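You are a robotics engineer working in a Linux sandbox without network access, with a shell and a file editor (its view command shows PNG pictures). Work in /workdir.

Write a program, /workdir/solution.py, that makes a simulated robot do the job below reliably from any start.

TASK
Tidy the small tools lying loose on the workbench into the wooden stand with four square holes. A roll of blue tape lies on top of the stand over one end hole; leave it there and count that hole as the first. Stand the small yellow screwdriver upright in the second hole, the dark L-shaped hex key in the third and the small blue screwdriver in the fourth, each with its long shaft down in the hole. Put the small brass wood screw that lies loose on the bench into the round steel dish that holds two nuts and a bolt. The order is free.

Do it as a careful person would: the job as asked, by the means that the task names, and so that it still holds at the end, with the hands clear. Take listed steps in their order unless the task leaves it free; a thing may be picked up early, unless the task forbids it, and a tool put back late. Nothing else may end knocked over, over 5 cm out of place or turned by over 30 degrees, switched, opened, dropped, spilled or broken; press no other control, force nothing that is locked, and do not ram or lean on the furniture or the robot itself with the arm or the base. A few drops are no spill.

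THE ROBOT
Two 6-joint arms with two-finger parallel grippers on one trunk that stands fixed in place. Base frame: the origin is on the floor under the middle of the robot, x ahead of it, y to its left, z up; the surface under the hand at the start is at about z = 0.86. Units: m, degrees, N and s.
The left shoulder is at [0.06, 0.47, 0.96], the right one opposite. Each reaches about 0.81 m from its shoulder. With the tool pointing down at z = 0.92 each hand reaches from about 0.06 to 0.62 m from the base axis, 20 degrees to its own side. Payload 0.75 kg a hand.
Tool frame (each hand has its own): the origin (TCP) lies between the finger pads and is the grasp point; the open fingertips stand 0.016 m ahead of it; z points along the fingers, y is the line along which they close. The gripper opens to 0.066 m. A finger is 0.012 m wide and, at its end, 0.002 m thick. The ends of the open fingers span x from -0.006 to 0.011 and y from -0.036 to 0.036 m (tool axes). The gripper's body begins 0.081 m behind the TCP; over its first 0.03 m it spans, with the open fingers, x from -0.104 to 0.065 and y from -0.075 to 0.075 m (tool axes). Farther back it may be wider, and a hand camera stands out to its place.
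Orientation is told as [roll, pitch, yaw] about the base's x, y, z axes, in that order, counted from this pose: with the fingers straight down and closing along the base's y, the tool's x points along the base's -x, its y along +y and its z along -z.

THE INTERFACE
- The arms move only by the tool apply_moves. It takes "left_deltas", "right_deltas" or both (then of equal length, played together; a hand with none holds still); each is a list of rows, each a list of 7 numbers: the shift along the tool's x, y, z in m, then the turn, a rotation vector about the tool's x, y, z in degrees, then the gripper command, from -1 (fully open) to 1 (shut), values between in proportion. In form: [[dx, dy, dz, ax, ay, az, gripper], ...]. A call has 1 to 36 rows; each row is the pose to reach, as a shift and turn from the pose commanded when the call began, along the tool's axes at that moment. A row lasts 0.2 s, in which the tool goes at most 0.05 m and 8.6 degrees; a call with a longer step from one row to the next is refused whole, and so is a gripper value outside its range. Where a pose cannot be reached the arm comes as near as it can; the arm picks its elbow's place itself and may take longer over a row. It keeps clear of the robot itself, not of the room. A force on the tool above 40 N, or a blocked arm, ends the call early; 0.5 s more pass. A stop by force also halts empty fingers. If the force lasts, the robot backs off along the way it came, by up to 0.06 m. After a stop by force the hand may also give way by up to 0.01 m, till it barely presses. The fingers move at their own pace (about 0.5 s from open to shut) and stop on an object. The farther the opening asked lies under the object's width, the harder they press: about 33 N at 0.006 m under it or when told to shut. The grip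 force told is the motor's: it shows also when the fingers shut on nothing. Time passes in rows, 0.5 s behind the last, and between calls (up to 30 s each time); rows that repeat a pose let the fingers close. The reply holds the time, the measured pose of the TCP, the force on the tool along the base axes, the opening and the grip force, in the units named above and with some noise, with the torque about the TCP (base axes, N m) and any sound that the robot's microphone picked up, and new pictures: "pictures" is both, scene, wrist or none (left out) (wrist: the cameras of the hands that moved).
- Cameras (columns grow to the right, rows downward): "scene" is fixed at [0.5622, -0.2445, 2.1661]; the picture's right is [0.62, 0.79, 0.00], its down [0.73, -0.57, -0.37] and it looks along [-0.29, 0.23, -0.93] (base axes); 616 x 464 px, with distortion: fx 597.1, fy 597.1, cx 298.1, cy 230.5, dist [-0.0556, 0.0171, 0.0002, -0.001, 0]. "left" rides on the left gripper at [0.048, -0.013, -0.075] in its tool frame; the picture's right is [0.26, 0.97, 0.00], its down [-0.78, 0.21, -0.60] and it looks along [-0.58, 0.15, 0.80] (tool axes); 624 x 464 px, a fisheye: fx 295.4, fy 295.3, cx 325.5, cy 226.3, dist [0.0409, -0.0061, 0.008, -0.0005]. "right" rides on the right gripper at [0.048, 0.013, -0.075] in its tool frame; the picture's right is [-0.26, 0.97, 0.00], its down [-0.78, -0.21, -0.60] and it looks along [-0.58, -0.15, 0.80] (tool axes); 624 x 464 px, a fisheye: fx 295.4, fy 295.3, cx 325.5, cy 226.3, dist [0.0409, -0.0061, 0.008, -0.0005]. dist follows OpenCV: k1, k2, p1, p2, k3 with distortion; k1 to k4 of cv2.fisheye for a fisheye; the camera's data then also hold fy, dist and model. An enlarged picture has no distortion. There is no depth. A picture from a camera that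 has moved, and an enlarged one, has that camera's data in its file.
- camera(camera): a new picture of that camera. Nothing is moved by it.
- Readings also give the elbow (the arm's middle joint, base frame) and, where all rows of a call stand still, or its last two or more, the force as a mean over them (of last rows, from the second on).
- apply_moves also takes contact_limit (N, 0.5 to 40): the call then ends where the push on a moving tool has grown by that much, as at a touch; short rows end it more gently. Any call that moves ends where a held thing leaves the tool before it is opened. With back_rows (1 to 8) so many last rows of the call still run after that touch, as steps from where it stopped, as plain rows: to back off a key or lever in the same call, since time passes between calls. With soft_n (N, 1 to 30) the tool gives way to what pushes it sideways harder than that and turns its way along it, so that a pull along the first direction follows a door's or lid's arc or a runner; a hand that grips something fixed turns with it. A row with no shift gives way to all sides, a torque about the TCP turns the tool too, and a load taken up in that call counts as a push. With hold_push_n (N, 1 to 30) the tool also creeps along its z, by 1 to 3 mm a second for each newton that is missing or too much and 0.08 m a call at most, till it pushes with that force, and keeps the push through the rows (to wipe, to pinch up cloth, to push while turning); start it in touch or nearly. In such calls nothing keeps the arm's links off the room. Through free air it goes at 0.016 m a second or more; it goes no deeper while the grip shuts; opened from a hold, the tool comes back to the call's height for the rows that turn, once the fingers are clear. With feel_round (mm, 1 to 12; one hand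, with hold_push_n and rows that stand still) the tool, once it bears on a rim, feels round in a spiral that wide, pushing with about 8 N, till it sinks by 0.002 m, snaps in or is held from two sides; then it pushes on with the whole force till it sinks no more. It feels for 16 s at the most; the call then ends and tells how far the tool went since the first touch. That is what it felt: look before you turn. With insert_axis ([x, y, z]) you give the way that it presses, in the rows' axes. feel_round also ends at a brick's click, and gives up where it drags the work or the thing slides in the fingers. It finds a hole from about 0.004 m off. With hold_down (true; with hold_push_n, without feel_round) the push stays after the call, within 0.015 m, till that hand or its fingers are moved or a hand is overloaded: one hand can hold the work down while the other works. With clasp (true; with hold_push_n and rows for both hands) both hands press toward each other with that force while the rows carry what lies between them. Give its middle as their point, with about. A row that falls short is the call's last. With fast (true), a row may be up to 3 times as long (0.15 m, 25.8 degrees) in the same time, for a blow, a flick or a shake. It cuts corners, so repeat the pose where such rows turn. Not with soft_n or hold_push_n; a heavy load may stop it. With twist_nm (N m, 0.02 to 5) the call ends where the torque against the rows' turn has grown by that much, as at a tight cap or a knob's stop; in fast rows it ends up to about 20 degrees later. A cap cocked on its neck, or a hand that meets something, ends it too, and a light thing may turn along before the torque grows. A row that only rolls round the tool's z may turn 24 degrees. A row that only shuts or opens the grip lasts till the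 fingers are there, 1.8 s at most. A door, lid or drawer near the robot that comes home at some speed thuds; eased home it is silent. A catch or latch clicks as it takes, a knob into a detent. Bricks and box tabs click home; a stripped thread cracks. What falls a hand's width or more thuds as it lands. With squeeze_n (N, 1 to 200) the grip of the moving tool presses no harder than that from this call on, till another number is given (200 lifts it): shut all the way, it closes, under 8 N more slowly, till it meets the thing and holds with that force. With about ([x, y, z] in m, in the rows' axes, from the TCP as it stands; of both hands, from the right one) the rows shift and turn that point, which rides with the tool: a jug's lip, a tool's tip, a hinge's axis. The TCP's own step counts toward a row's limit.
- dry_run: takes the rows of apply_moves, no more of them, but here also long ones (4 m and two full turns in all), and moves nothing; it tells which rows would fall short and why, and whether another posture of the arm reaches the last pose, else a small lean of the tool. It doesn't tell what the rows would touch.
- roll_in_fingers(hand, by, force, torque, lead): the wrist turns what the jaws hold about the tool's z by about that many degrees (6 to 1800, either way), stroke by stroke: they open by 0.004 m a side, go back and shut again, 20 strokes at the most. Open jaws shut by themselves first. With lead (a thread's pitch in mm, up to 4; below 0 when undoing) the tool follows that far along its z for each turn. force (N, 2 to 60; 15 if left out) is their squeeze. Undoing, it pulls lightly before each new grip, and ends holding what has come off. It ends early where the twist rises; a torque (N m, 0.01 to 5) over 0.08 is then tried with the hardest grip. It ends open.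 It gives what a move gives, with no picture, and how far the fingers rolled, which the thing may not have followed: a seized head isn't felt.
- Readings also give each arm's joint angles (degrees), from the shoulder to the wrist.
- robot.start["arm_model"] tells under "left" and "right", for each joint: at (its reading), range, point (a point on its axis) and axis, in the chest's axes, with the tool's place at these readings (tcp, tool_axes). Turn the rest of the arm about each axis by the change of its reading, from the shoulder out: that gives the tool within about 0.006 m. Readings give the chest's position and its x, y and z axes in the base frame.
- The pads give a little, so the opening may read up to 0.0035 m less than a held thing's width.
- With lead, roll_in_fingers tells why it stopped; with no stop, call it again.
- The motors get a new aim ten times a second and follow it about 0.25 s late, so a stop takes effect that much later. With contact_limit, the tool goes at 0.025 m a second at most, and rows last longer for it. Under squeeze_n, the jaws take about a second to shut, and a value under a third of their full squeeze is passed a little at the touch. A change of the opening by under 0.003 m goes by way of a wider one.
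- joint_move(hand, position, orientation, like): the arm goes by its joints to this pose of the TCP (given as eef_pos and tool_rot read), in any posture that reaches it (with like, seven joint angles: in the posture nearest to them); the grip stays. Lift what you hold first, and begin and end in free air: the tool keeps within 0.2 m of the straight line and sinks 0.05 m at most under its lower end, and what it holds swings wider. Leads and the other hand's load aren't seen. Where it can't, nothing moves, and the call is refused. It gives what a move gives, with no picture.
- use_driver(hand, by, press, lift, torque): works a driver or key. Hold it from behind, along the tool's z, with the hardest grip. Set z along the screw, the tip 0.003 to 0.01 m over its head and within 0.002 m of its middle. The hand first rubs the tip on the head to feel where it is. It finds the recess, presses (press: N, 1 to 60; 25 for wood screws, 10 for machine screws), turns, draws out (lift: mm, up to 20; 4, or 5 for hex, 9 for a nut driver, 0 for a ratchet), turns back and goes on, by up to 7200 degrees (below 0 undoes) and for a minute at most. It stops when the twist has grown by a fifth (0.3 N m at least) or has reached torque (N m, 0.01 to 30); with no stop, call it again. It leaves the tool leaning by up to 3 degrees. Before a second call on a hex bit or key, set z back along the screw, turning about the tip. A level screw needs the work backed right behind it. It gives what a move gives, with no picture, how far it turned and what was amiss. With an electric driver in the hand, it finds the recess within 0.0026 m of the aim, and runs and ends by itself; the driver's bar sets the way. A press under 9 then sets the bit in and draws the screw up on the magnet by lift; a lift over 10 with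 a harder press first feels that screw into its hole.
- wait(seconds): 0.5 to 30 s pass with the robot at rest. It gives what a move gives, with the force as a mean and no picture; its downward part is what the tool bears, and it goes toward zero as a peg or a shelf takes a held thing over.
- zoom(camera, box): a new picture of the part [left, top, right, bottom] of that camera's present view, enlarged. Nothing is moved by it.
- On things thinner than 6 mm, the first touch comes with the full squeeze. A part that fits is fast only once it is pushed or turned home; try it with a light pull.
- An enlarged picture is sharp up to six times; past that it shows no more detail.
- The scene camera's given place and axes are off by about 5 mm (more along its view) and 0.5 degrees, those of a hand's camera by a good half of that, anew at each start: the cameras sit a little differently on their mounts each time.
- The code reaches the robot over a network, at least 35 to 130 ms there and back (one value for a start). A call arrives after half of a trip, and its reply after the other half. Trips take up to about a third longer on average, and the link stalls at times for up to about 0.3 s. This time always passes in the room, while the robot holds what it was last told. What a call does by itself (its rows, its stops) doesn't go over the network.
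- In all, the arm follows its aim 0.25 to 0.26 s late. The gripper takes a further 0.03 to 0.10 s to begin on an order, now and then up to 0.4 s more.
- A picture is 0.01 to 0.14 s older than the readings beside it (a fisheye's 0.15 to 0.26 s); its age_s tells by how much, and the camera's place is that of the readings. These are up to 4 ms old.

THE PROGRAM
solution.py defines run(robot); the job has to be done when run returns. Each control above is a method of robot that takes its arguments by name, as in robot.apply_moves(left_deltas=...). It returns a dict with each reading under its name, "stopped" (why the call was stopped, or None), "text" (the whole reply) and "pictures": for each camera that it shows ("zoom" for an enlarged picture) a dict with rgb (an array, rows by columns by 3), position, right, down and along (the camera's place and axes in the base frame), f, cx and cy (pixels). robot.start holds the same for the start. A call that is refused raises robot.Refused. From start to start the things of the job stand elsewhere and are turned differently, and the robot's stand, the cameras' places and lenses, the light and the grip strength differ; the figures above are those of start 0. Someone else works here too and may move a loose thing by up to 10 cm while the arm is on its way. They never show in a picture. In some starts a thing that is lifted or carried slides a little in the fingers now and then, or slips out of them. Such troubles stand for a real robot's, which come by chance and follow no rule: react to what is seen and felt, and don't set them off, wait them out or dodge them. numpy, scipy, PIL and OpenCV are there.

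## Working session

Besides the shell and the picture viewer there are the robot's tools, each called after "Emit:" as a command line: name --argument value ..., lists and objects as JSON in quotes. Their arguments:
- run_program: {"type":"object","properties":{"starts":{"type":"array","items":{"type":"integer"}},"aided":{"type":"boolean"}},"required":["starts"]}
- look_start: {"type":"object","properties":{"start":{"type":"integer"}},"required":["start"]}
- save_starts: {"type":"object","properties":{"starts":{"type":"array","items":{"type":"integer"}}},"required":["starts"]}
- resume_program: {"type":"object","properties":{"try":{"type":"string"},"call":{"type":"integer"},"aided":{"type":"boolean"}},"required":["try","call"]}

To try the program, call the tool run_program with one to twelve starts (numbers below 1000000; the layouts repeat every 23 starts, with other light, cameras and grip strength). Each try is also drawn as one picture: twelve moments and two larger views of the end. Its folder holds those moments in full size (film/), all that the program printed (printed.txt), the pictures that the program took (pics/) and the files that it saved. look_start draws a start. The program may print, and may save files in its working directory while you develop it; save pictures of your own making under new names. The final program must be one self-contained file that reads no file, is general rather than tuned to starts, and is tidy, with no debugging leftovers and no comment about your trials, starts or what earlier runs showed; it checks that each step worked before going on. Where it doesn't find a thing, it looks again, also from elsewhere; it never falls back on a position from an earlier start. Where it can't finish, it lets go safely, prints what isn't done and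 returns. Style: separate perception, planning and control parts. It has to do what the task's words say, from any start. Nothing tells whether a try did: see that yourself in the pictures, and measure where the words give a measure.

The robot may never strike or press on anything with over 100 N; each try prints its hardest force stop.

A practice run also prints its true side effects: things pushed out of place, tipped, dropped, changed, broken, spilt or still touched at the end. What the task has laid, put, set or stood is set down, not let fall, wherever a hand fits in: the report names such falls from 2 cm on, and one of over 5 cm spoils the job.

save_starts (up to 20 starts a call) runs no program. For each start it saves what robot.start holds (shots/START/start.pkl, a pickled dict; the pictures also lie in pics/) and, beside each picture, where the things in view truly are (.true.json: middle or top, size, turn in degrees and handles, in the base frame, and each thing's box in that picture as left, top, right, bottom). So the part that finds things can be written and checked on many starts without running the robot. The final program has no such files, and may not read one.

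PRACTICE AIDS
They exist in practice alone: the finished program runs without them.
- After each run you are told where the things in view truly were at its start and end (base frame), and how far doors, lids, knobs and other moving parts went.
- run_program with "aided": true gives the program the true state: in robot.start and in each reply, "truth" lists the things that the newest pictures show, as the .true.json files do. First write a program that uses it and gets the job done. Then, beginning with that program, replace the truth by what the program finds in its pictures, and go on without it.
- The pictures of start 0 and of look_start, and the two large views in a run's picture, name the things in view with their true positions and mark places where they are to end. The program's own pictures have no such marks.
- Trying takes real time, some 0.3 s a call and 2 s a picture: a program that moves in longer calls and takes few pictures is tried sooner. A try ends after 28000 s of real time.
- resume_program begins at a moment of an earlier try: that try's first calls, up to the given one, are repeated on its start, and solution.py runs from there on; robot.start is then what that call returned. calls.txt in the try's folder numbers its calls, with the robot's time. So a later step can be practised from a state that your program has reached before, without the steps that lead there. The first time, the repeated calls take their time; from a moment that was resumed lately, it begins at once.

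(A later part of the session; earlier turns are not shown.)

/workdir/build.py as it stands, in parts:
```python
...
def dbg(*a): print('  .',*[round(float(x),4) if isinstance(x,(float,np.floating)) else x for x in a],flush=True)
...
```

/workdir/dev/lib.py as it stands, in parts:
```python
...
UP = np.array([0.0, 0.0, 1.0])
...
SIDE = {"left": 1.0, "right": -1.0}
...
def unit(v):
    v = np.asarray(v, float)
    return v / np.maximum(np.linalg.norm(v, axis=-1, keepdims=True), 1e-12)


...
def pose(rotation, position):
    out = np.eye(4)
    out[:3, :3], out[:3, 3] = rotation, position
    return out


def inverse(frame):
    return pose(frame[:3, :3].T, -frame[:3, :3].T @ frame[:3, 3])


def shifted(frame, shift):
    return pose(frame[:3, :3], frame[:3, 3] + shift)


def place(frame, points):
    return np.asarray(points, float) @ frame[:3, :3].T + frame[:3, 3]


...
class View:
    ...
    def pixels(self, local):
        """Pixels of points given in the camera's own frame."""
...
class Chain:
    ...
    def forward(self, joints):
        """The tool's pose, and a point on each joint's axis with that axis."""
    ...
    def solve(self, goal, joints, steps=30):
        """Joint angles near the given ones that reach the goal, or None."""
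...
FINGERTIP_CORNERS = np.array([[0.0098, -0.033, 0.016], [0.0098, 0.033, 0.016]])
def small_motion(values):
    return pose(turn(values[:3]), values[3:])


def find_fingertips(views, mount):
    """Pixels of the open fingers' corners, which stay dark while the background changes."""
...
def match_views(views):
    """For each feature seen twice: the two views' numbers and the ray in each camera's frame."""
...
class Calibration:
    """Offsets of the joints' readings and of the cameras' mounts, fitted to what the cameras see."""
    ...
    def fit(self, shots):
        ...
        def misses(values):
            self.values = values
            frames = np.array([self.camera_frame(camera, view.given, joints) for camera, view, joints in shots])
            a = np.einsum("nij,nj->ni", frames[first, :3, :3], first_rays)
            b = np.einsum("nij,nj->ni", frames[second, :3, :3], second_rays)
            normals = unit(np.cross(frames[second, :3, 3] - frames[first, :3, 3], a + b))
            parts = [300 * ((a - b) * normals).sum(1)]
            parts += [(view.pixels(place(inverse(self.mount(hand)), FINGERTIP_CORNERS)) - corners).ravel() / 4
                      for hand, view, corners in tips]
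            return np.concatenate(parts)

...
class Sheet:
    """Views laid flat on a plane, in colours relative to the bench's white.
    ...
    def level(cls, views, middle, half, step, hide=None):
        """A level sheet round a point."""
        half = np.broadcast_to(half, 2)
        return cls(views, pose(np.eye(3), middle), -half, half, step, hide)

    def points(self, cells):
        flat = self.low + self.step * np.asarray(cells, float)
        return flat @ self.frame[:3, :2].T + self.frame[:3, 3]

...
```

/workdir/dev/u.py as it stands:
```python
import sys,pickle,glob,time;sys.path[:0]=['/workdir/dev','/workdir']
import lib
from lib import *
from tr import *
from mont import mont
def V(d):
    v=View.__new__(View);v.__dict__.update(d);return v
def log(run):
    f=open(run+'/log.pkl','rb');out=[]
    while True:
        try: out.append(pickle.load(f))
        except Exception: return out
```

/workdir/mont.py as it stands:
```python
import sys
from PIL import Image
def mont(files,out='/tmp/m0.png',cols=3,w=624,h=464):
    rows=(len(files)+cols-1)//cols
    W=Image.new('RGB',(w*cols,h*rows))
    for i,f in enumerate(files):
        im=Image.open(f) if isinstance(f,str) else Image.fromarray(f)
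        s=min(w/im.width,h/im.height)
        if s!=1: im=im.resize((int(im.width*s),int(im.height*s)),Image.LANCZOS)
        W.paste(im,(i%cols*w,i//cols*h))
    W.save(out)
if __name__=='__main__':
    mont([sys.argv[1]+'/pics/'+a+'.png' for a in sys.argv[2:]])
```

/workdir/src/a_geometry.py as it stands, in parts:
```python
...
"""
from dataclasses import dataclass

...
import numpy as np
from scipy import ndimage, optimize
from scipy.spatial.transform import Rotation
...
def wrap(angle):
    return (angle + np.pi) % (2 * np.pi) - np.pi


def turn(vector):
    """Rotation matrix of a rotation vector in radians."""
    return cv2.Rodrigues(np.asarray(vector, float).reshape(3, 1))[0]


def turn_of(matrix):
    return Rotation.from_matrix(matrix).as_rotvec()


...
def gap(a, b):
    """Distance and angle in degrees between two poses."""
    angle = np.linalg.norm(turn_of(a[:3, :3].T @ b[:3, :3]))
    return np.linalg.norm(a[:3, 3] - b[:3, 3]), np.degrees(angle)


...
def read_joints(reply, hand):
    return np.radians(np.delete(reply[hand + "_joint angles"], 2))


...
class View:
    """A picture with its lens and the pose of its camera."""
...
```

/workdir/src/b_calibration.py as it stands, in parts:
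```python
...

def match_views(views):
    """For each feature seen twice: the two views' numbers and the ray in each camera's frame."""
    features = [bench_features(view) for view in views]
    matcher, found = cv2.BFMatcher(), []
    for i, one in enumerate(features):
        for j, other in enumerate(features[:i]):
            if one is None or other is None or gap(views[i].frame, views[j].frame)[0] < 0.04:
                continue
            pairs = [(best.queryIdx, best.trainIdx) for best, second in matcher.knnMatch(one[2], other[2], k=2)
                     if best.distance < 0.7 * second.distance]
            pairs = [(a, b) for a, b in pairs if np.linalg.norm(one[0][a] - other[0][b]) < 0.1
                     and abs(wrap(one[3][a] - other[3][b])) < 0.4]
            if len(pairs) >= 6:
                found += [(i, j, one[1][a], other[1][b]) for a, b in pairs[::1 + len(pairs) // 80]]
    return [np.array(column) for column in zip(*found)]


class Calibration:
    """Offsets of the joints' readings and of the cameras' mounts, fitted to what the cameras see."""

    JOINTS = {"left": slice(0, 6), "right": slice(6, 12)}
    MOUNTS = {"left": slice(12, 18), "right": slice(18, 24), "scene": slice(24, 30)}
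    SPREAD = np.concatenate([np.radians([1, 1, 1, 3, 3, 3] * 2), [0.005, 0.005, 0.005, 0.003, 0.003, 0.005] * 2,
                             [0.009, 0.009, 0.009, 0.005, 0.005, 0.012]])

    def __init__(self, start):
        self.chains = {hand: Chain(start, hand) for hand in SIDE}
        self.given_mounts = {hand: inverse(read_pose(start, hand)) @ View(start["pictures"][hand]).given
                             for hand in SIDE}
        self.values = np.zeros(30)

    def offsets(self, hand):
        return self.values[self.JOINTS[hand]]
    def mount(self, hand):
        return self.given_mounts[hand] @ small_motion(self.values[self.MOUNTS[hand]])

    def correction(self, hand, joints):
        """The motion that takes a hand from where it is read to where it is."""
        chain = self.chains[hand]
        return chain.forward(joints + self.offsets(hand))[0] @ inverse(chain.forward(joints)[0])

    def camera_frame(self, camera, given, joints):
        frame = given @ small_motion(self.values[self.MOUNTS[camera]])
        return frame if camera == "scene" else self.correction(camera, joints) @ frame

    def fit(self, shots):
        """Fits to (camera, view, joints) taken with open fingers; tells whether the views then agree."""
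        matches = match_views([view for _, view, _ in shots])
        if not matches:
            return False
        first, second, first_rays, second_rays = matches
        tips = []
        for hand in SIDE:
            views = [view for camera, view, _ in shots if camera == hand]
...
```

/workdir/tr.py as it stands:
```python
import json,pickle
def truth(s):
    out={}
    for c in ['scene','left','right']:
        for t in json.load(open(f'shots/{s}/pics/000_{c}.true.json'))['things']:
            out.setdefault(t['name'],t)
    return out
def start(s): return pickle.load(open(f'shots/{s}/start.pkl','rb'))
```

View /tmp/m0.png

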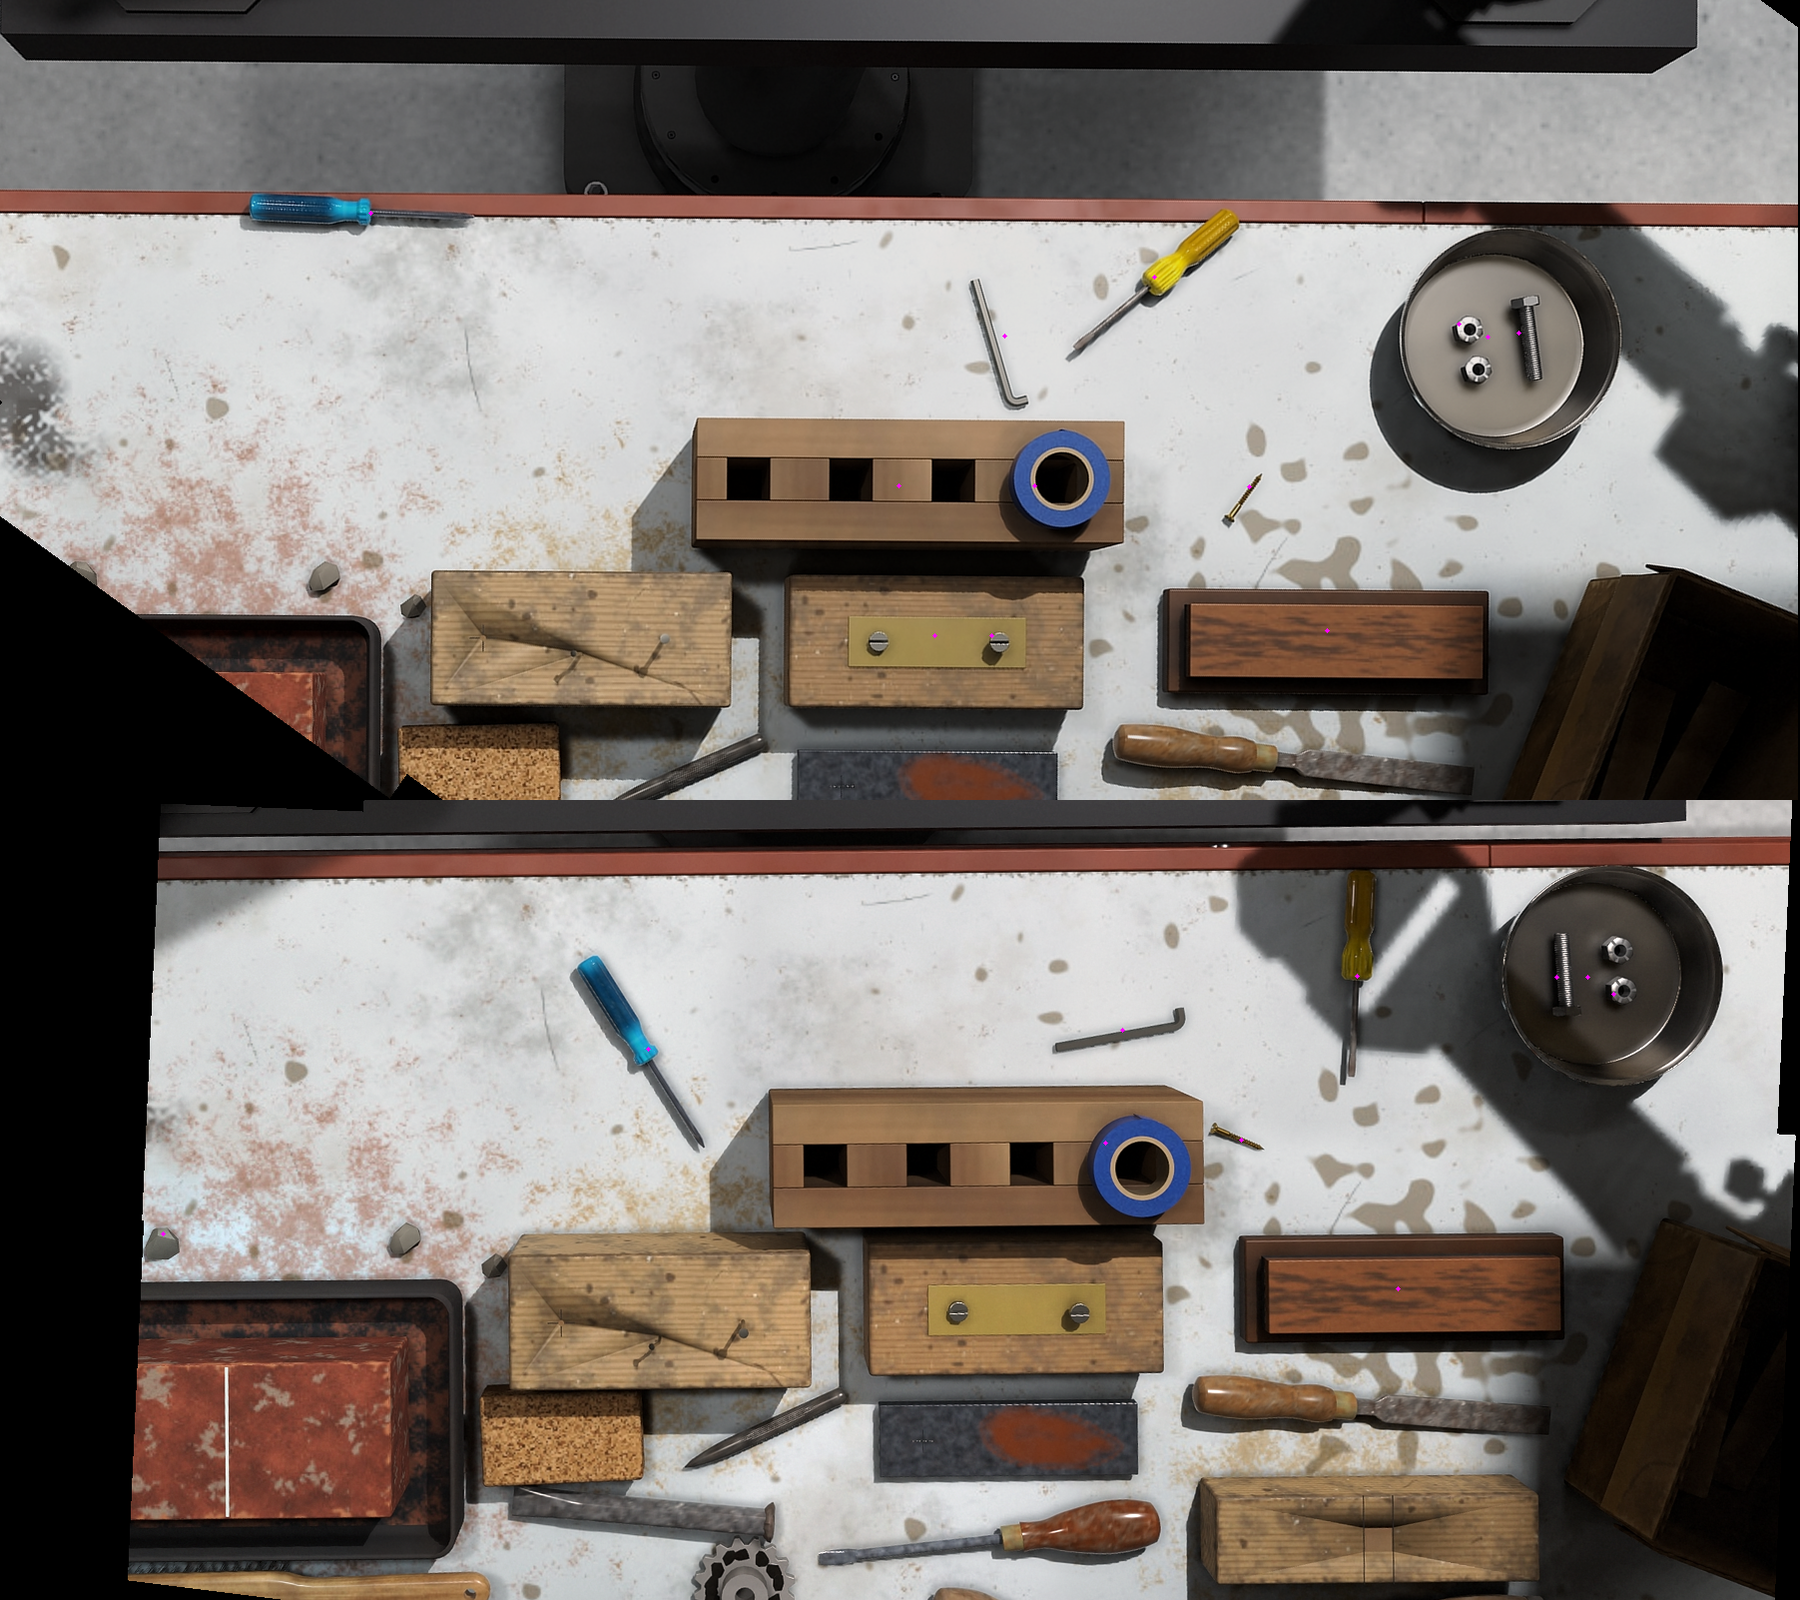

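```bash
cd /workdir; cat > dev/ba4.py <<'E'
from u import *
import os,copy
np.set_printoptions(precision=2)
s=int(sys.argv[1]);run=f'runs/005_start{s}'
shots=[(c,V(d),j) for c,d,j in pickle.load(open(run+'/data.pkl','rb'))[0]];st=log(run)[0][2]
if not os.path.exists(run+'/m.pkl'): pickle.dump(match_views([v for c,v,j in shots]),open(run+'/m.pkl','wb'))
I,J,ra,rb=pickle.load(open(run+'/m.pkl','rb'))
cams=np.array([c[0] for c,v,j in shots]);import collections;print(collections.Counter(''.join(sorted(a+b)) for a,b in zip(cams[I],cams[J])))
cal=Calibration(st);ch=cal.chains
tips={h:find_fingertips([v for c,v,j in shots if c==h],cal.given_mounts[h]) for h in SIDE}
def tau(c,q):
    T,P,A=ch[c].forward(q)
    ms=[(1,.8,(P[1]+2*P[2])/3),(2,.75,(P[2]+P[4])/2),(3,.2,P[4]),(5,.85,place(T,[-.017,0,-.105]))]
    return np.array([sum(m*9.8*np.cross(p-P[j],-UP)@A[j] for k,m,p in ms if k>=j) for j in range(6)])
TAU=[None if c=='scene' else tau(c,j) for c,v,j in shots]
W=[i for i,(c,v,j) in enumerate(shots) if c!='scene']
K=28
def frame(i,g):
    c,v,q=shots[i]
    if c=='scene':return v.given@small_motion(g[2*K:2*K+6])
    p=g[:K] if c=='left' else g[K:2*K];d=g[2*K+6+6*W.index(i):][:6]
    T,P,A=ch[c].forward(q+p[:6]+p[20:26]*TAU[i]+d)
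    T=shifted(T,p[18]*unit(P[2]-P[1])+p[19]*unit(P[4]-P[2]))
    B=pose(np.eye(3),P[0])
    return B@small_motion(p[12:18])@inverse(B)@T@inverse(ch[c].forward(q)[0])@v.given@small_motion(p[6:12])
def resid(g):
    F=np.array([frame(i,g) for i in range(len(shots))])
    a=np.einsum('nij,nj->ni',F[I,:3,:3],ra);b=np.einsum('nij,nj->ni',F[J,:3,:3],rb)
    r=[300*((a-b)*unit(np.cross(F[J,:3,3]-F[I,:3,3],a+b))).sum(1)]
    for h,k in (('left',0),('right',K)): r.append((shots[0][1].pixels(place(inverse(cal.given_mounts[h]@small_motion(g[k+6:k+12])),FINGERTIP_CORNERS))-tips[h]).ravel()/4)
    return np.concatenate(r)
def edge(g):
    vs=[]
    for i,(c,v,j) in enumerate(shots):
        if c=='scene':v.frame=frame(i,g);vs.append(v)
    T=truth(s);x0,y0,_=T['insulating tape']['centre']
    S=Sheet.level(vs,[x0-.185,0,.86],(.03,.4),.001);r=S.rgb[...,0]-S.rgb[...,1];x=np.argmin(np.diff(r,axis=1),axis=1);y=np.arange(len(x))
    from scipy.stats import theilslopes
    k=np.polyfit(y,x,1)
    for t in(5,2,1):ok=abs(np.polyval(k,y)-x)<t;k=np.polyfit(y[ok],x[ok],1)
    S=Sheet.level(vs,[x0,y0-.134,.95],(.02,.085),.0003);m=S.rgb[...,0]<.2
    return np.degrees(k[0]),(S.points(np.argwhere(m)[:,::-1]).mean(0)-[x0,y0-.134,.95])[:2]*1000
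r1=np.radians;z=1e-7
for name,bt,br,ln,fx,pv in [('plain',z,z,z,z,z),('base t',.003,z,z,z,z),('base r',z,.005,z,z,z),('len',z,z,.002,z,z),('flex',z,z,z,.005,z),('all',.003,.005,.002,.005,z),('perview',z,z,z,z,r1(.06))]:
  sg=np.r_[([r1(.5)]*3+[r1(3)]*3+[.005]*3+[.003,.003,.005]+[br,br,z]+[bt]*3+[ln]*2+[fx]*6+[z]*2)*2,[.009]*3,[.005,.005,.012],[pv]*(6*len(W))]
  g=np.zeros(len(sg));act=np.where(sg>z)[0];tr_=np.r_[np.full(len(I),1.5),np.full(8,6)]
  for so in [20,8,3,1,.7,.5,.5,.5]:
    r=resid(g);w=tr_/np.sqrt(1+(r/so)**2)
    A=np.array([(resid(g+np.eye(len(g))[k]*1e-5)-r)/1e-5 for k in act]).T*w[:,None]
    g[act]-=np.linalg.solve(A.T@A+np.diag(sg[act]**-2),A.T@(r*w)+g[act]/sg[act]**2)
  print(name,'med %.3f'%np.median(abs(r)),r[-8:]*4,edge(g))
  for k in (0,K): print('    off',np.degrees(g[k:k+6]),g[k+9:k+12]*1000,'base',np.degrees(g[k+12:k+14]),g[k+15:k+20]*1000,'flex',np.degrees(g[k+21:k+26]))
E
python3 dev/ba4.py 1 >/tmp/a & python3 dev/ba4.py 19; wait; cat /tmp/a
```

```text
Counter({'rr': 2186, 'rs': 1499, 'll': 1128, 'ls': 439, 'lr': 59})
plain med 0.143 [ 0.29 -1.96 -0.41 -1.37 -0.29 -3.65  1.05 -2.98] (np.float64(-0.12022443727207346), array([-4.81,  1.96]))
    off [-0.33  0.01 -0.    0.48  0.92 -2.98] [ 1.37  0.34 -2.14] base [0. 0.] [0. 0. 0. 0. 0.] flex [0. 0. 0. 0. 0.]
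    off [-0.78 -0.03  0.21  2.7   0.06  1.95] [-2.83 -0.64 -3.94] base [0. 0.] [0. 0. 0. 0. 0.] flex [0. 0. 0. 0. 0.]
base t med 0.140 [ 0.15 -1.84 -0.52 -1.27 -0.44 -3.68  0.95 -2.98] (np.float64(-0.24506712832166855), array([-4.8 ,  2.54]))
    off [-0.46 -0.25  0.02  0.48  0.95 -2.99] [ 1.45  0.25 -2.15] base [0. 0.] [-0.79  0.14 -2.46  0.    0.  ] flex [0. 0. 0. 0. 0.]
    off [-0.63  0.04  0.21  2.7   0.04  1.96] [-2.76 -0.62 -3.9 ] base [0. 0.] [ 0.9  -0.83  2.42  0.    0.  ] flex [0. 0. 0. 0. 0.]
base r med 0.140 [ 0.08 -1.51 -0.62 -1.02 -0.49 -3.89  0.86 -3.17] (np.float64(-0.11468574357597316), array([-4.71,  2.7 ]))
    off [-0.36 -0.33  0.01  0.46  0.96 -2.99] [ 1.47  0.1  -2.19] base [0.13 0.24] [0. 0. 0. 0. 0.] flex [0. 0. 0. 0. 0.]
    off [-0.73  0.1   0.2   2.7   0.05  1.97] [-2.74 -0.53 -3.92] base [ 0.16 -0.2 ] [0. 0. 0. 0. 0.] flex [0. 0. 0. 0. 0.]
len med 0.143 [ 0.13 -1.94 -0.5  -1.31 -0.37 -3.8   0.9  -3.01] (np.float64(-0.1096902164597317), array([-4.68,  1.9 ]))
    off [-0.32 -0.02 -0.01  0.48  0.97 -2.99] [ 1.44  0.31 -2.1 ] base [0. 0.] [ 0.    0.    0.   -0.18  0.56] flex [0. 0. 0. 0. 0.]
    off [-0.79 -0.01  0.19  2.7   0.04  1.98] [-2.79 -0.59 -3.99] base [0. 0.] [ 0.    0.    0.    0.23 -0.43] flex [0. 0. 0. 0. 0.]
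flex med 0.139 [-0.4  -1.66  0.43 -0.66 -0.03 -4.48  0.51 -3.41] (np.float64(-0.10682859496311904), array([-4.71,  2.28]))
    off [-0.35 -0.12 -0.32  0.45  0.92 -3.03] [ 1.29 -0.05 -1.28] base [0. 0.] [0. 0. 0. 0. 0.] flex [ 0.    0.08  0.19  0.08 -0.06]
    off [-0.77 -0.06  0.26  2.71  0.06  2.04] [-2.83 -0.25 -4.41] base [0. 0.] [0. 0. 0. 0. 0.] flex [ 0.   -0.01 -0.13 -0.06  0.02]
all med 0.132 [-0.3  -0.6   0.05 -0.02 -0.86 -1.73  1.21 -1.2 ] (np.float64(-0.23716847123816567), array([-2.16,  3.14]))
    off [-0.41 -0.32 -0.41  0.44  0.95 -2.97] [ 1.39 -0.23 -1.61] base [-0.04  0.13] [-0.94  4.15 -0.9   2.53  2.29] flex [ 0.    0.1   0.   -0.11 -0.05]
    off [-0.6   0.09  0.12  2.71  0.02  1.93] [-2.64 -1.32 -3.56] base [ 0.18 -0.17] [ 0.91 -4.64  0.36  2.58  2.09] flex [-0.    0.01 -0.06 -0.01 -0.12]
perview med 0.122 [ 0.03 -0.63 -0.38 -0.18 -0.13 -2.25  0.77 -1.4 ] (np.float64(-0.15785809773200396), array([-5.1 ,  2.51]))
    off [-0.41 -0.11  0.08  0.46  0.9  -2.95] [ 1.44  0.   -2.02] base [0. 0.] [0. 0. 0. 0. 0.] flex [0. 0. 0. 0. 0.]
    off [-0.75 -0.05  0.16  2.68  0.06  1.93] [-2.83 -1.06 -4.26] base [0. 0.] [0. 0. 0. 0. 0.] flex [0. 0. 0. 0. 0.]
Counter({'rr': 1965, 'll': 1749, 'rs': 1457, 'ls': 869, 'lr': 138})
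plain med 0.139 [ 2.52 -1.56  1.93 -2.27 -5.36 -3.98 -5.58 -5.08] (np.float64(-0.2141648295762083), array([1.29, 4.15]))
    off [ 0.08  0.33  0.15 -1.6   0.15  0.19] [-0.2  -1.47  1.76] base [0. 0.] [0. 0. 0. 0. 0.] flex [0. 0. 0. 0. 0.]
    off [-0.7   0.12  0.04  2.89 -0.81 -1.09] [0.8  0.81 0.4 ] base [0. 0.] [0. 0. 0. 0. 0.] flex [0. 0. 0. 0. 0.]
base t med 0.134 [ 2.63 -1.53  2.2  -2.22 -5.23 -3.83 -5.47 -4.89] (np.float64(-0.22632806671692718), array([0.89, 1.95]))
    off [ 0.26  0.43  0.15 -1.59  0.11  0.2 ] [-0.29 -1.47  1.86] base [0. 0.] [ 0.39 -0.1   1.81  0.    0.  ] flex [0. 0. 0. 0. 0.]
    off [-0.75  0.04  0.04  2.89 -0.79 -1.09] [0.74 0.73 0.36] base [0. 0.] [-0.99 -2.2  -1.25  0.    0.  ] flex [0. 0. 0. 0. 0.]
base r med 0.130 [ 2.73 -2.43  2.15 -3.14 -5.06 -3.6  -5.24 -4.59] (np.float64(-0.24256690839541775), array([1.32, 4.25]))
    off [ 0.09  0.64  0.13 -1.59  0.12  0.22] [-0.27 -1.05  1.82] base [ 0.15 -0.44] [0. 0. 0. 0. 0.] flex [0. 0. 0. 0. 0.]
    off [-0.69 -0.07  0.03  2.88 -0.77 -1.08] [0.64 0.59 0.36] base [0.05 0.28] [0. 0. 0. 0. 0.] flex [0. 0. 0. 0. 0.]
len med 0.134 [ 2.68 -1.39  2.47 -1.97 -4.81 -5.19 -5.61 -6.14] (np.float64(-0.16585973099501772), array([0.61, 2.35]))
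    off [ 0.21  0.44  0.15 -1.59  0.11  0.18] [-0.37 -1.57  1.99] base [0. 0.] [0.   0.   0.   0.75 0.3 ] flex [0. 0. 0. 0. 0.]
    off [-0.79  0.16  0.01  2.89 -0.75 -1.05] [0.64 1.3  0.1 ] base [0. 0.] [ 0.    0.    0.   -1.46 -0.67] flex [0. 0. 0. 0. 0.]
flex med 0.129 [ 3.21 -2.12  1.3  -3.1  -5.13 -3.54 -4.9  -4.65] (np.float64(-0.22808207189367977), array([1.31, 3.96]))
    off [ 0.1   0.42  0.73 -1.6   0.1   0.21] [-0.23 -1.02  1.05] base [0. 0.] [0. 0. 0. 0. 0.] flex [-0.   -0.14 -0.17  0.1   0.07]
    off [-0.74  0.07  0.15  2.89 -0.78 -1.1 ] [0.57 0.57 0.57] base [0. 0.] [0. 0. 0. 0. 0.] flex [ 0.   -0.02  0.09  0.01 -0.18]
all med 0.118 [ 2.52 -0.28  2.46 -0.64 -5.24 -0.85 -3.99 -1.57] (np.float64(-0.20356659595110715), array([5.2 , 2.26]))
    off [ 0.28  0.71  0.42 -1.58  0.11  0.12] [-0.4  -1.91  2.1 ] base [ 0.16 -0.41] [-0.21  5.48 -0.29  3.35  3.24] flex [-0.01 -0.09 -0.13  0.09  0.04]
    off [-0.7   0.11  0.44  2.9  -0.74 -0.96] [ 0.29 -0.59  0.92] base [0.16 0.19] [-0.85 -7.    0.14  2.76  3.24] flex [-0.01 -0.11  0.03  0.09 -0.14]
perview med 0.109 [ 1.53 -0.04  0.36 -0.76 -2.74 -0.59 -2.97 -0.87] (np.float64(-0.12959876914430832), array([1.08, 3.3 ]))
    off [ 0.12  0.33  0.18 -1.67  0.11 -0.1 ] [ 0.1  -1.94  1.38] base [0. 0.] [0. 0. 0. 0. 0.] flex [0. 0. 0. 0. 0.]
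    off [-0.86  0.06  0.05  2.96 -0.69 -1.07] [-0.34 -0.42  0.01] base [0. 0.] [0. 0. 0. 0. 0.] flex [0. 0. 0. 0. 0.]
```

```bash
cd /workdir; python3 - <<'E'
s=open('src/b_calibration.py').read()
a=s.index('def match_views');b=s.index('class Calibration')
s=s[:a]+'''def track_features(views):
    """For each sighting of a feature that several views share: its view, its track and its ray in the camera."""
    features = {i: found for i, found in enumerate(map(bench_features, views)) if found is not None}
    counts = [len(found[0]) for found in features.values()]
    firsts = dict(zip(features, np.cumsum([0] + counts)))
    matcher, links = cv2.BFMatcher(), []
    for (i, one), (j, other) in itertools.combinations(features.items(), 2):
        if gap(views[i].frame, views[j].frame)[0] < 0.04:
            continue
        pairs = [(best.queryIdx, best.trainIdx) for best, second in matcher.knnMatch(one[2], other[2], k=2)
                 if best.distance < 0.7 * second.distance]
        links += [(firsts[i] + a, firsts[j] + b) for a, b in pairs
                  if np.linalg.norm(one[0][a] - other[0][b]) < 0.1 and abs(wrap(one[3][a] - other[3][b])) < 0.4]
    if len(links) < 100:
        return None
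    graph = sparse.coo_matrix((np.ones(len(links)), np.transpose(links)), shape=(sum(counts),) * 2)
    tracks = sparse.csgraph.connected_components(graph, directed=False)[1]
    shared = np.bincount(tracks)[tracks] > 1
    rays = np.vstack([found[1] for found in features.values()])
    return np.repeat(list(features), counts)[shared], np.unique(tracks[shared], return_inverse=True)[1], rays[shared]


class Bundle:
    """Rays of tracked features, which meet in points when the cameras' poses are right."""

    def __init__(self, views, tracks, rays):
        self.views, self.tracks, self.rays = views, tracks, rays
        self.adder = sparse.csr_matrix((np.ones(len(tracks)), (tracks, np.arange(len(tracks)))))
        self.weights, self.misses, self.points = np.ones(len(tracks)), None, None

    def total(self, values):
        return (self.adder @ values.reshape(len(values), -1)).reshape(-1, *values.shape[1:])

    def equations(self, frames, softness):
        """Normal equations for a small turn and shift of each view; misses over softness pixels count less."""
        eyes, rays = frames[self.views, :3, 3], np.einsum("nij,nj->ni", frames[self.views, :3, :3], self.rays)
        across = np.eye(3) - rays[:, :, None] * rays[:, None, :]
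        for _ in range(4):
            pull = across * self.weights[:, None, None]
            slack = np.linalg.inv(self.total(pull) + 1e-9 * np.eye(3))
            self.points = (slack @ self.total(pull @ eyes[..., None]))[..., 0]
            sight = self.points[self.tracks] - eyes
            depths = np.maximum((sight * rays).sum(1), 0.1)
            offsets = sight - depths[:, None] * rays
            pixel = np.minimum(depths, 0.3) / 300
            self.misses = np.linalg.norm(offsets, axis=1) / pixel
            self.weights = 2 / pixel ** 2 / (1 + (self.misses / softness) ** 2)
        slopes = np.concatenate([depths[:, None, None] * np.cross(np.eye(3), rays[:, None, :]), -across], axis=2)
        count, place_of = len(rays), np.arange(len(rays) + 1)
        by_view = sparse.bsr_matrix((slopes, self.views, place_of), shape=(3 * count, 6 * len(frames)))
        pulled = sparse.bsr_matrix((pull @ slopes, self.views, place_of), shape=by_view.shape)
        by_point = (sparse.kron(self.adder, np.eye(3)) @ pulled).toarray()
        eased_off = (slack @ by_point.reshape(len(slack), 3, -1)).reshape(by_point.shape)
        return (by_view.T @ pulled).toarray() - by_point.T @ eased_off, pulled.T @ offsets.ravel()


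'''+s[b:]
a=s.index('    def fit(self')
s=s[:a]+'''    def predict(self, values, shots, tips):
        """Under these values: the views' poses, and by how many pixels the fingertips miss their pictures."""
        self.values = values
        frames = np.array([self.camera_frame(camera, view.given, joints) for camera, view, joints in shots])
        misses = [view.pixels(place(inverse(self.mount(hand)), FINGERTIP_CORNERS)) - corners
                  for hand, view, corners in tips]
        return frames, np.ravel(misses)

    def fit(self, shots):
        """Fits to (camera, view, joints) taken with open fingers; tells whether the views then agree."""
        sightings = track_features([view for _, view, _ in shots])
        if sightings is None:
            return False
        bundle, tips = Bundle(*sightings), []
        for hand in SIDE:
            views = [view for camera, view, _ in shots if camera == hand]
            corners = find_fingertips(views, self.given_mounts[hand])
            if corners is not None:
                tips.append((hand, views[0], corners))
        cameras = np.array([camera for camera, _, _ in shots])
        spread = np.concatenate([self.SPREAD, np.outer(np.where(cameras == "scene", 1e-3, 1), self.JITTER).ravel()])
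        known = len(self.values)
        state = np.concatenate([self.values, np.zeros(6 * len(shots))])
        for softness in (30, 20, 10, 5, 3, 2, 1, 1, 0.7, 0.5, 0.5, 0.5):
            frames, tip_misses = self.predict(state[:known], shots, tips)
            slope, tip_slope = np.eye(6 * len(shots), len(state), known), np.zeros((len(tip_misses), len(state)))
            for i, step in enumerate(1e-5 * np.eye(known)):
                moved, moved_misses = self.predict(state[:known] + step, shots, tips)
                turns = turn_of(moved[:, :3, :3] @ frames[:, :3, :3].transpose(0, 2, 1))
                slope[:, i] = np.hstack([turns, (moved - frames)[:, :3, 3]]).ravel() / 1e-5
                tip_slope[:, i] = (moved_misses - tip_misses) / 1e-5
            for frame, jitter in zip(frames, state[known:].reshape(-1, 6)):
                frame[:] = pose(turn(jitter[:3]) @ frame[:3, :3], frame[:3, 3] + jitter[3:])
            stiffness, force = bundle.equations(frames, softness)
            state = state - np.linalg.solve(
                slope.T @ stiffness @ slope + 2 * tip_slope.T @ tip_slope + np.diag(spread ** -2),
                slope.T @ force + 2 * tip_slope.T @ tip_misses + state / spread ** 2)
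        self.values = state[:known]
        for (_, view, _), frame in zip(shots, frames):
            view.frame = frame
        agree = [bundle.misses[cameras[bundle.views] == camera] < 1 for camera in self.MOUNTS]
        self.points = bundle.points[bundle.total(1.0 * (bundle.misses < 1)) >= 3]
        dbg("calibration", [(len(s), round(float(s.mean()), 2)) for s in agree], tip_misses.round(1), "jitter", 1000 * state[known:].reshape(-1, 6)[cameras != "scene"].std(0))
        dbg(np.degrees(self.values[:12]).round(2), *[np.r_[np.degrees(self.values[m][:3]), 1000 * self.values[m][3:]].round(1) for m in self.MOUNTS.values()], self.values[30:] * 1000)
        return all(share.sum() > 100 and share.mean() > 0.5 for share in agree)
'''
s=s.replace('''0.005, 0.005, 0.012]])
''','''0.005, 0.005, 0.012], [1e-6] * 6])
    JITTER = np.array([0.001, 0.001, 0.001, 0.0005, 0.0005, 0.0005])
''').replace("np.radians([1, 1, 1, 3, 3, 3] * 2)","np.radians([0.5, 0.5, 0.5, 3, 3, 3] * 2)").replace("self.values = np.zeros(30)","self.values = np.zeros(len(self.SPREAD))")
s=s.replace("        return chain.forward(joints + self.offsets(hand))[0] @","        return shifted(chain.forward(joints + self.offsets(hand))[0], self.values[self.BASES[hand]]) @").replace('''    SPREAD =''','''    BASES = {"left": slice(30, 33), "right": slice(33, 36)}
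    SPREAD =''')
open('src/b_calibration.py','w').write(s)
s=open('src/a_geometry.py').read().replace('from dataclasses','import itertools\nfrom dataclasses').replace('ndimage, optimize','ndimage, optimize, sparse')
open('src/a_geometry.py','w').write(s)
E
python3 build.py lib; cat > dev/ba5.py <<'E'
from u import *
np.set_printoptions(precision=2)
for run in sys.argv[1:]:
  s=int(run.split('start')[1])
  if '005' in run: shots=[(c,V(d),j) for c,d,j in pickle.load(open(run+'/data.pkl','rb'))[0]];st=log(run)[0][2]
  else:
    L=pickle.load(open(run+'/log.pkl','rb'));st=L[0]
    shots=[('scene' if c=='zoom' else c,View(p),None if c=='zoom' else read_joints(o,c)) for o in L for c,p in o.get('pictures',{}).items() if c!='scene' and 'out of reach' not in o['text']]
  t=time.time();tr_=track_features([v for c,v,j in shots]);lib.track_features=lambda v:tr_;print(run,time.time()-t)
  for b in (1e-6,.004):
    cal=Calibration(st);cal.SPREAD[30:]=b;t=time.time();cal.fit(shots);t=time.time()-t
    vs=[v for c,v,j in shots if c=='scene'];x0,y0,_=truth(s)['insulating tape']['centre']
    S=Sheet.level(vs,[x0,y0-.134,.95],(.02,.085),.0003);P=S.points(np.argwhere(S.rgb[...,0]<.25)[:,::-1])
    print(round(t,1),'hole',(P.mean(0)-[x0,y0-.134,.95])[:2]*1000,np.histogram(cal.points[:,2],np.arange(.8545,.866,.001))[0])
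E
python3 dev/ba5.py runs/005_start1 runs/004_start3 >/tmp/a & python3 dev/ba5.py runs/005_start19 runs/004_start6; wait; cat /tmp/a
```

```text
runs/005_start19 11.561002731323242
  . calibration [(2224, 0.84), (3439, 0.94), (1244, 0.94)] [-0.3 -0.7 -0.1 -0.1 -0.5 -1.2  0.7 -0.7] jitter [0.39 0.3  0.32 0.33 0.3  0.26]
  . [-0.3  -0.19  0.04  0.47  0.92 -2.96 -0.79 -0.24  0.22  2.7   0.14  1.83] [-0.1  0.1  0.3  1.5 -0.1 -1.7] [-0.1 -0.   0.3 -2.7 -1.5 -4.1] [ 0.2 -0.1  0.4 -2.1  0.3  2.9] [-0.  0. -0.  0. -0.  0.]
3.3 hole [-3.78  0.38] [  0   1   1  28 337 132  32  19  16  10  16]
  . calibration [(2224, 0.84), (3439, 0.94), (1244, 0.94)] [-0.  -0.6 -0.1 -0.1 -0.7 -1.   0.7 -0.5] jitter [0.3  0.32 0.28 0.29 0.26 0.24]
  . [-0.39 -0.14 -0.07  0.54  0.95 -2.87 -0.54 -0.09  0.19  2.71  0.09  1.87] [-0.1  0.1  0.3  1.4 -0.1 -1.8] [-0.1 -0.   0.3 -2.6 -1.6 -4. ] [ 0.1 -0.1  0.3 -0.9 -0.7  1. ] [-1.12  1.43 -1.18  1.67 -1.94  1.21]
3.3 hole [-3.76  0.95] [  1   2   8 122 327  72  20  14   9  14  18]
runs/004_start6 33.3446044921875
  . calibration [(6168, 0.76), (12754, 0.85), (1018, 0.93)] [ 1.5 -0.6  1.4 -1.4 -3.  -2.1 -1.3 -2. ] jitter [0.68 0.5  0.66 0.44 0.31 0.29]
  . [ 0.22  0.07  0.11 -0.69 -1.68 -0.71  0.29  0.43 -0.38 -0.92 -1.07  3.01] [-0.4  0.  -0.1  0.8  2.6 -2. ] [-0.  -0.1 -0.1  0.5  1.8  5.7] [-0.7 -0.2  0.1  2.7  7.8  9.4] [-0. -0.  0. -0.  0. -0.]
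6.9 hole [ 5.06 -0.15] [  3   6  46 720 271  82  45  24  36  24  30]
  . calibration [(6168, 0.76), (12754, 0.85), (1018, 0.93)] [ 1.1 -0.7  1.2 -1.5 -2.8 -2.3 -1.1 -2.2] jitter [0.68 0.48 0.67 0.46 0.31 0.28]
  . [ 0.18 -0.06  0.24 -0.69 -1.69 -0.76  0.25  0.38 -0.39 -0.91 -1.01  2.97] [-0.4  0.  -0.1  0.9  2.6 -1.9] [-0.  -0.1 -0.1  0.4  1.8  5.7] [-0.7 -0.2  0.1  2.   5.9  9.8] [-1.67 -0.93  1.21 -1.87  0.89  0.9 ]
5.6 hole [2.89 0.19] [  0   3   5  14 137 799 120  68  39  27  29]
runs/005_start1 11.88283395767212
  . calibration [(2778, 0.82), (3577, 0.92), (1395, 0.96)] [ 0.5 -0.2  0.4 -0.6 -1.5 -0.5 -1.1 -0.8] jitter [0.52 0.4  0.35 0.49 0.38 0.29]
  . [ 0.2   0.28  0.23 -1.68  0.07 -0.11 -0.79  0.13 -0.05  2.96 -0.63 -1.01] [-0.2  0.2  0.1  0.3 -2.1  1.9] [ 0.1  0.1 -0.1 -1.  -0.5  0.2] [ 0.2 -0.2 -0.6  7.6  0.6 13. ] [-0.  0. -0. -0. -0.  0.]
2.8 hole [1.2  3.21] [ 25  84 253 254  54  12   7  11   8   3   9]
  . calibration [(2778, 0.83), (3577, 0.92), (1395, 0.96)] [ 0.7 -0.2  0.4 -0.7 -1.6 -0.4 -1.1 -0.8] jitter [0.54 0.38 0.32 0.48 0.36 0.27]
  . [ 0.26  0.27  0.18 -1.65  0.1  -0.08 -0.81  0.22 -0.05  2.94 -0.67 -1.  ] [-0.2  0.2  0.1  0.3 -2.   1.8] [ 0.2  0.1 -0.1 -1.  -0.6  0.3] [ 0.2 -0.2 -0.5  6.6  0.  11.8] [-0.63 -1.34 -0.33 -1.58 -2.25  1.6 ]
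3.1 hole [0.15 1.09] [ 27  76  86 294 152  47   9  10   9   3   9]
runs/004_start3 30.64836025238037
  . calibration [(7206, 0.77), (10956, 0.8), (847, 0.91)] [-0.2 -2.6  2.1 -2.4 -2.5 -1.7 -1.4 -2.4] jitter [0.92 1.05 0.81 0.62 0.56 0.49]
  . [ 0.03 -0.44  0.18  1.89 -2.94  1.99 -0.85  0.08 -0.13  0.42  0.46  2.11] [-0.   0.1 -0.1  4.   2.2  3.4] [-0.3  0.3 -0.  -1.1  0.1  3.7] [ 0.2  0.3  0.6 -8.5  5.3 -9.1] [-0.  0.  0.  0. -0. -0.]
6.2 hole [ 4.15 -4.63] [  1   2   8  26 264 520 145  32  36  27  24]
  . calibration [(7206, 0.77), (10956, 0.8), (847, 0.92)] [-0.1 -2.   2.8 -1.7 -2.3 -2.  -2.1 -2.5] jitter [0.89 1.05 0.78 0.55 0.52 0.47]
  . [-0.32 -0.14  0.04  1.87 -3.02  2.05 -0.38  0.01 -0.12  0.46  0.45  2.2 ] [-0.   0.1 -0.1  3.9  1.9  3.7] [-0.3  0.3 -0.1 -1.1  0.3  3.3] [ 0.3  0.3  0.2 -4.9  4.2 -9.9] [-4.58  3.27  1.5   3.14  0.75 -1.79]
6.9 hole [ 3.85 -0.78] [  4  12  61 509 235 140  36  35  27  25  22]
```

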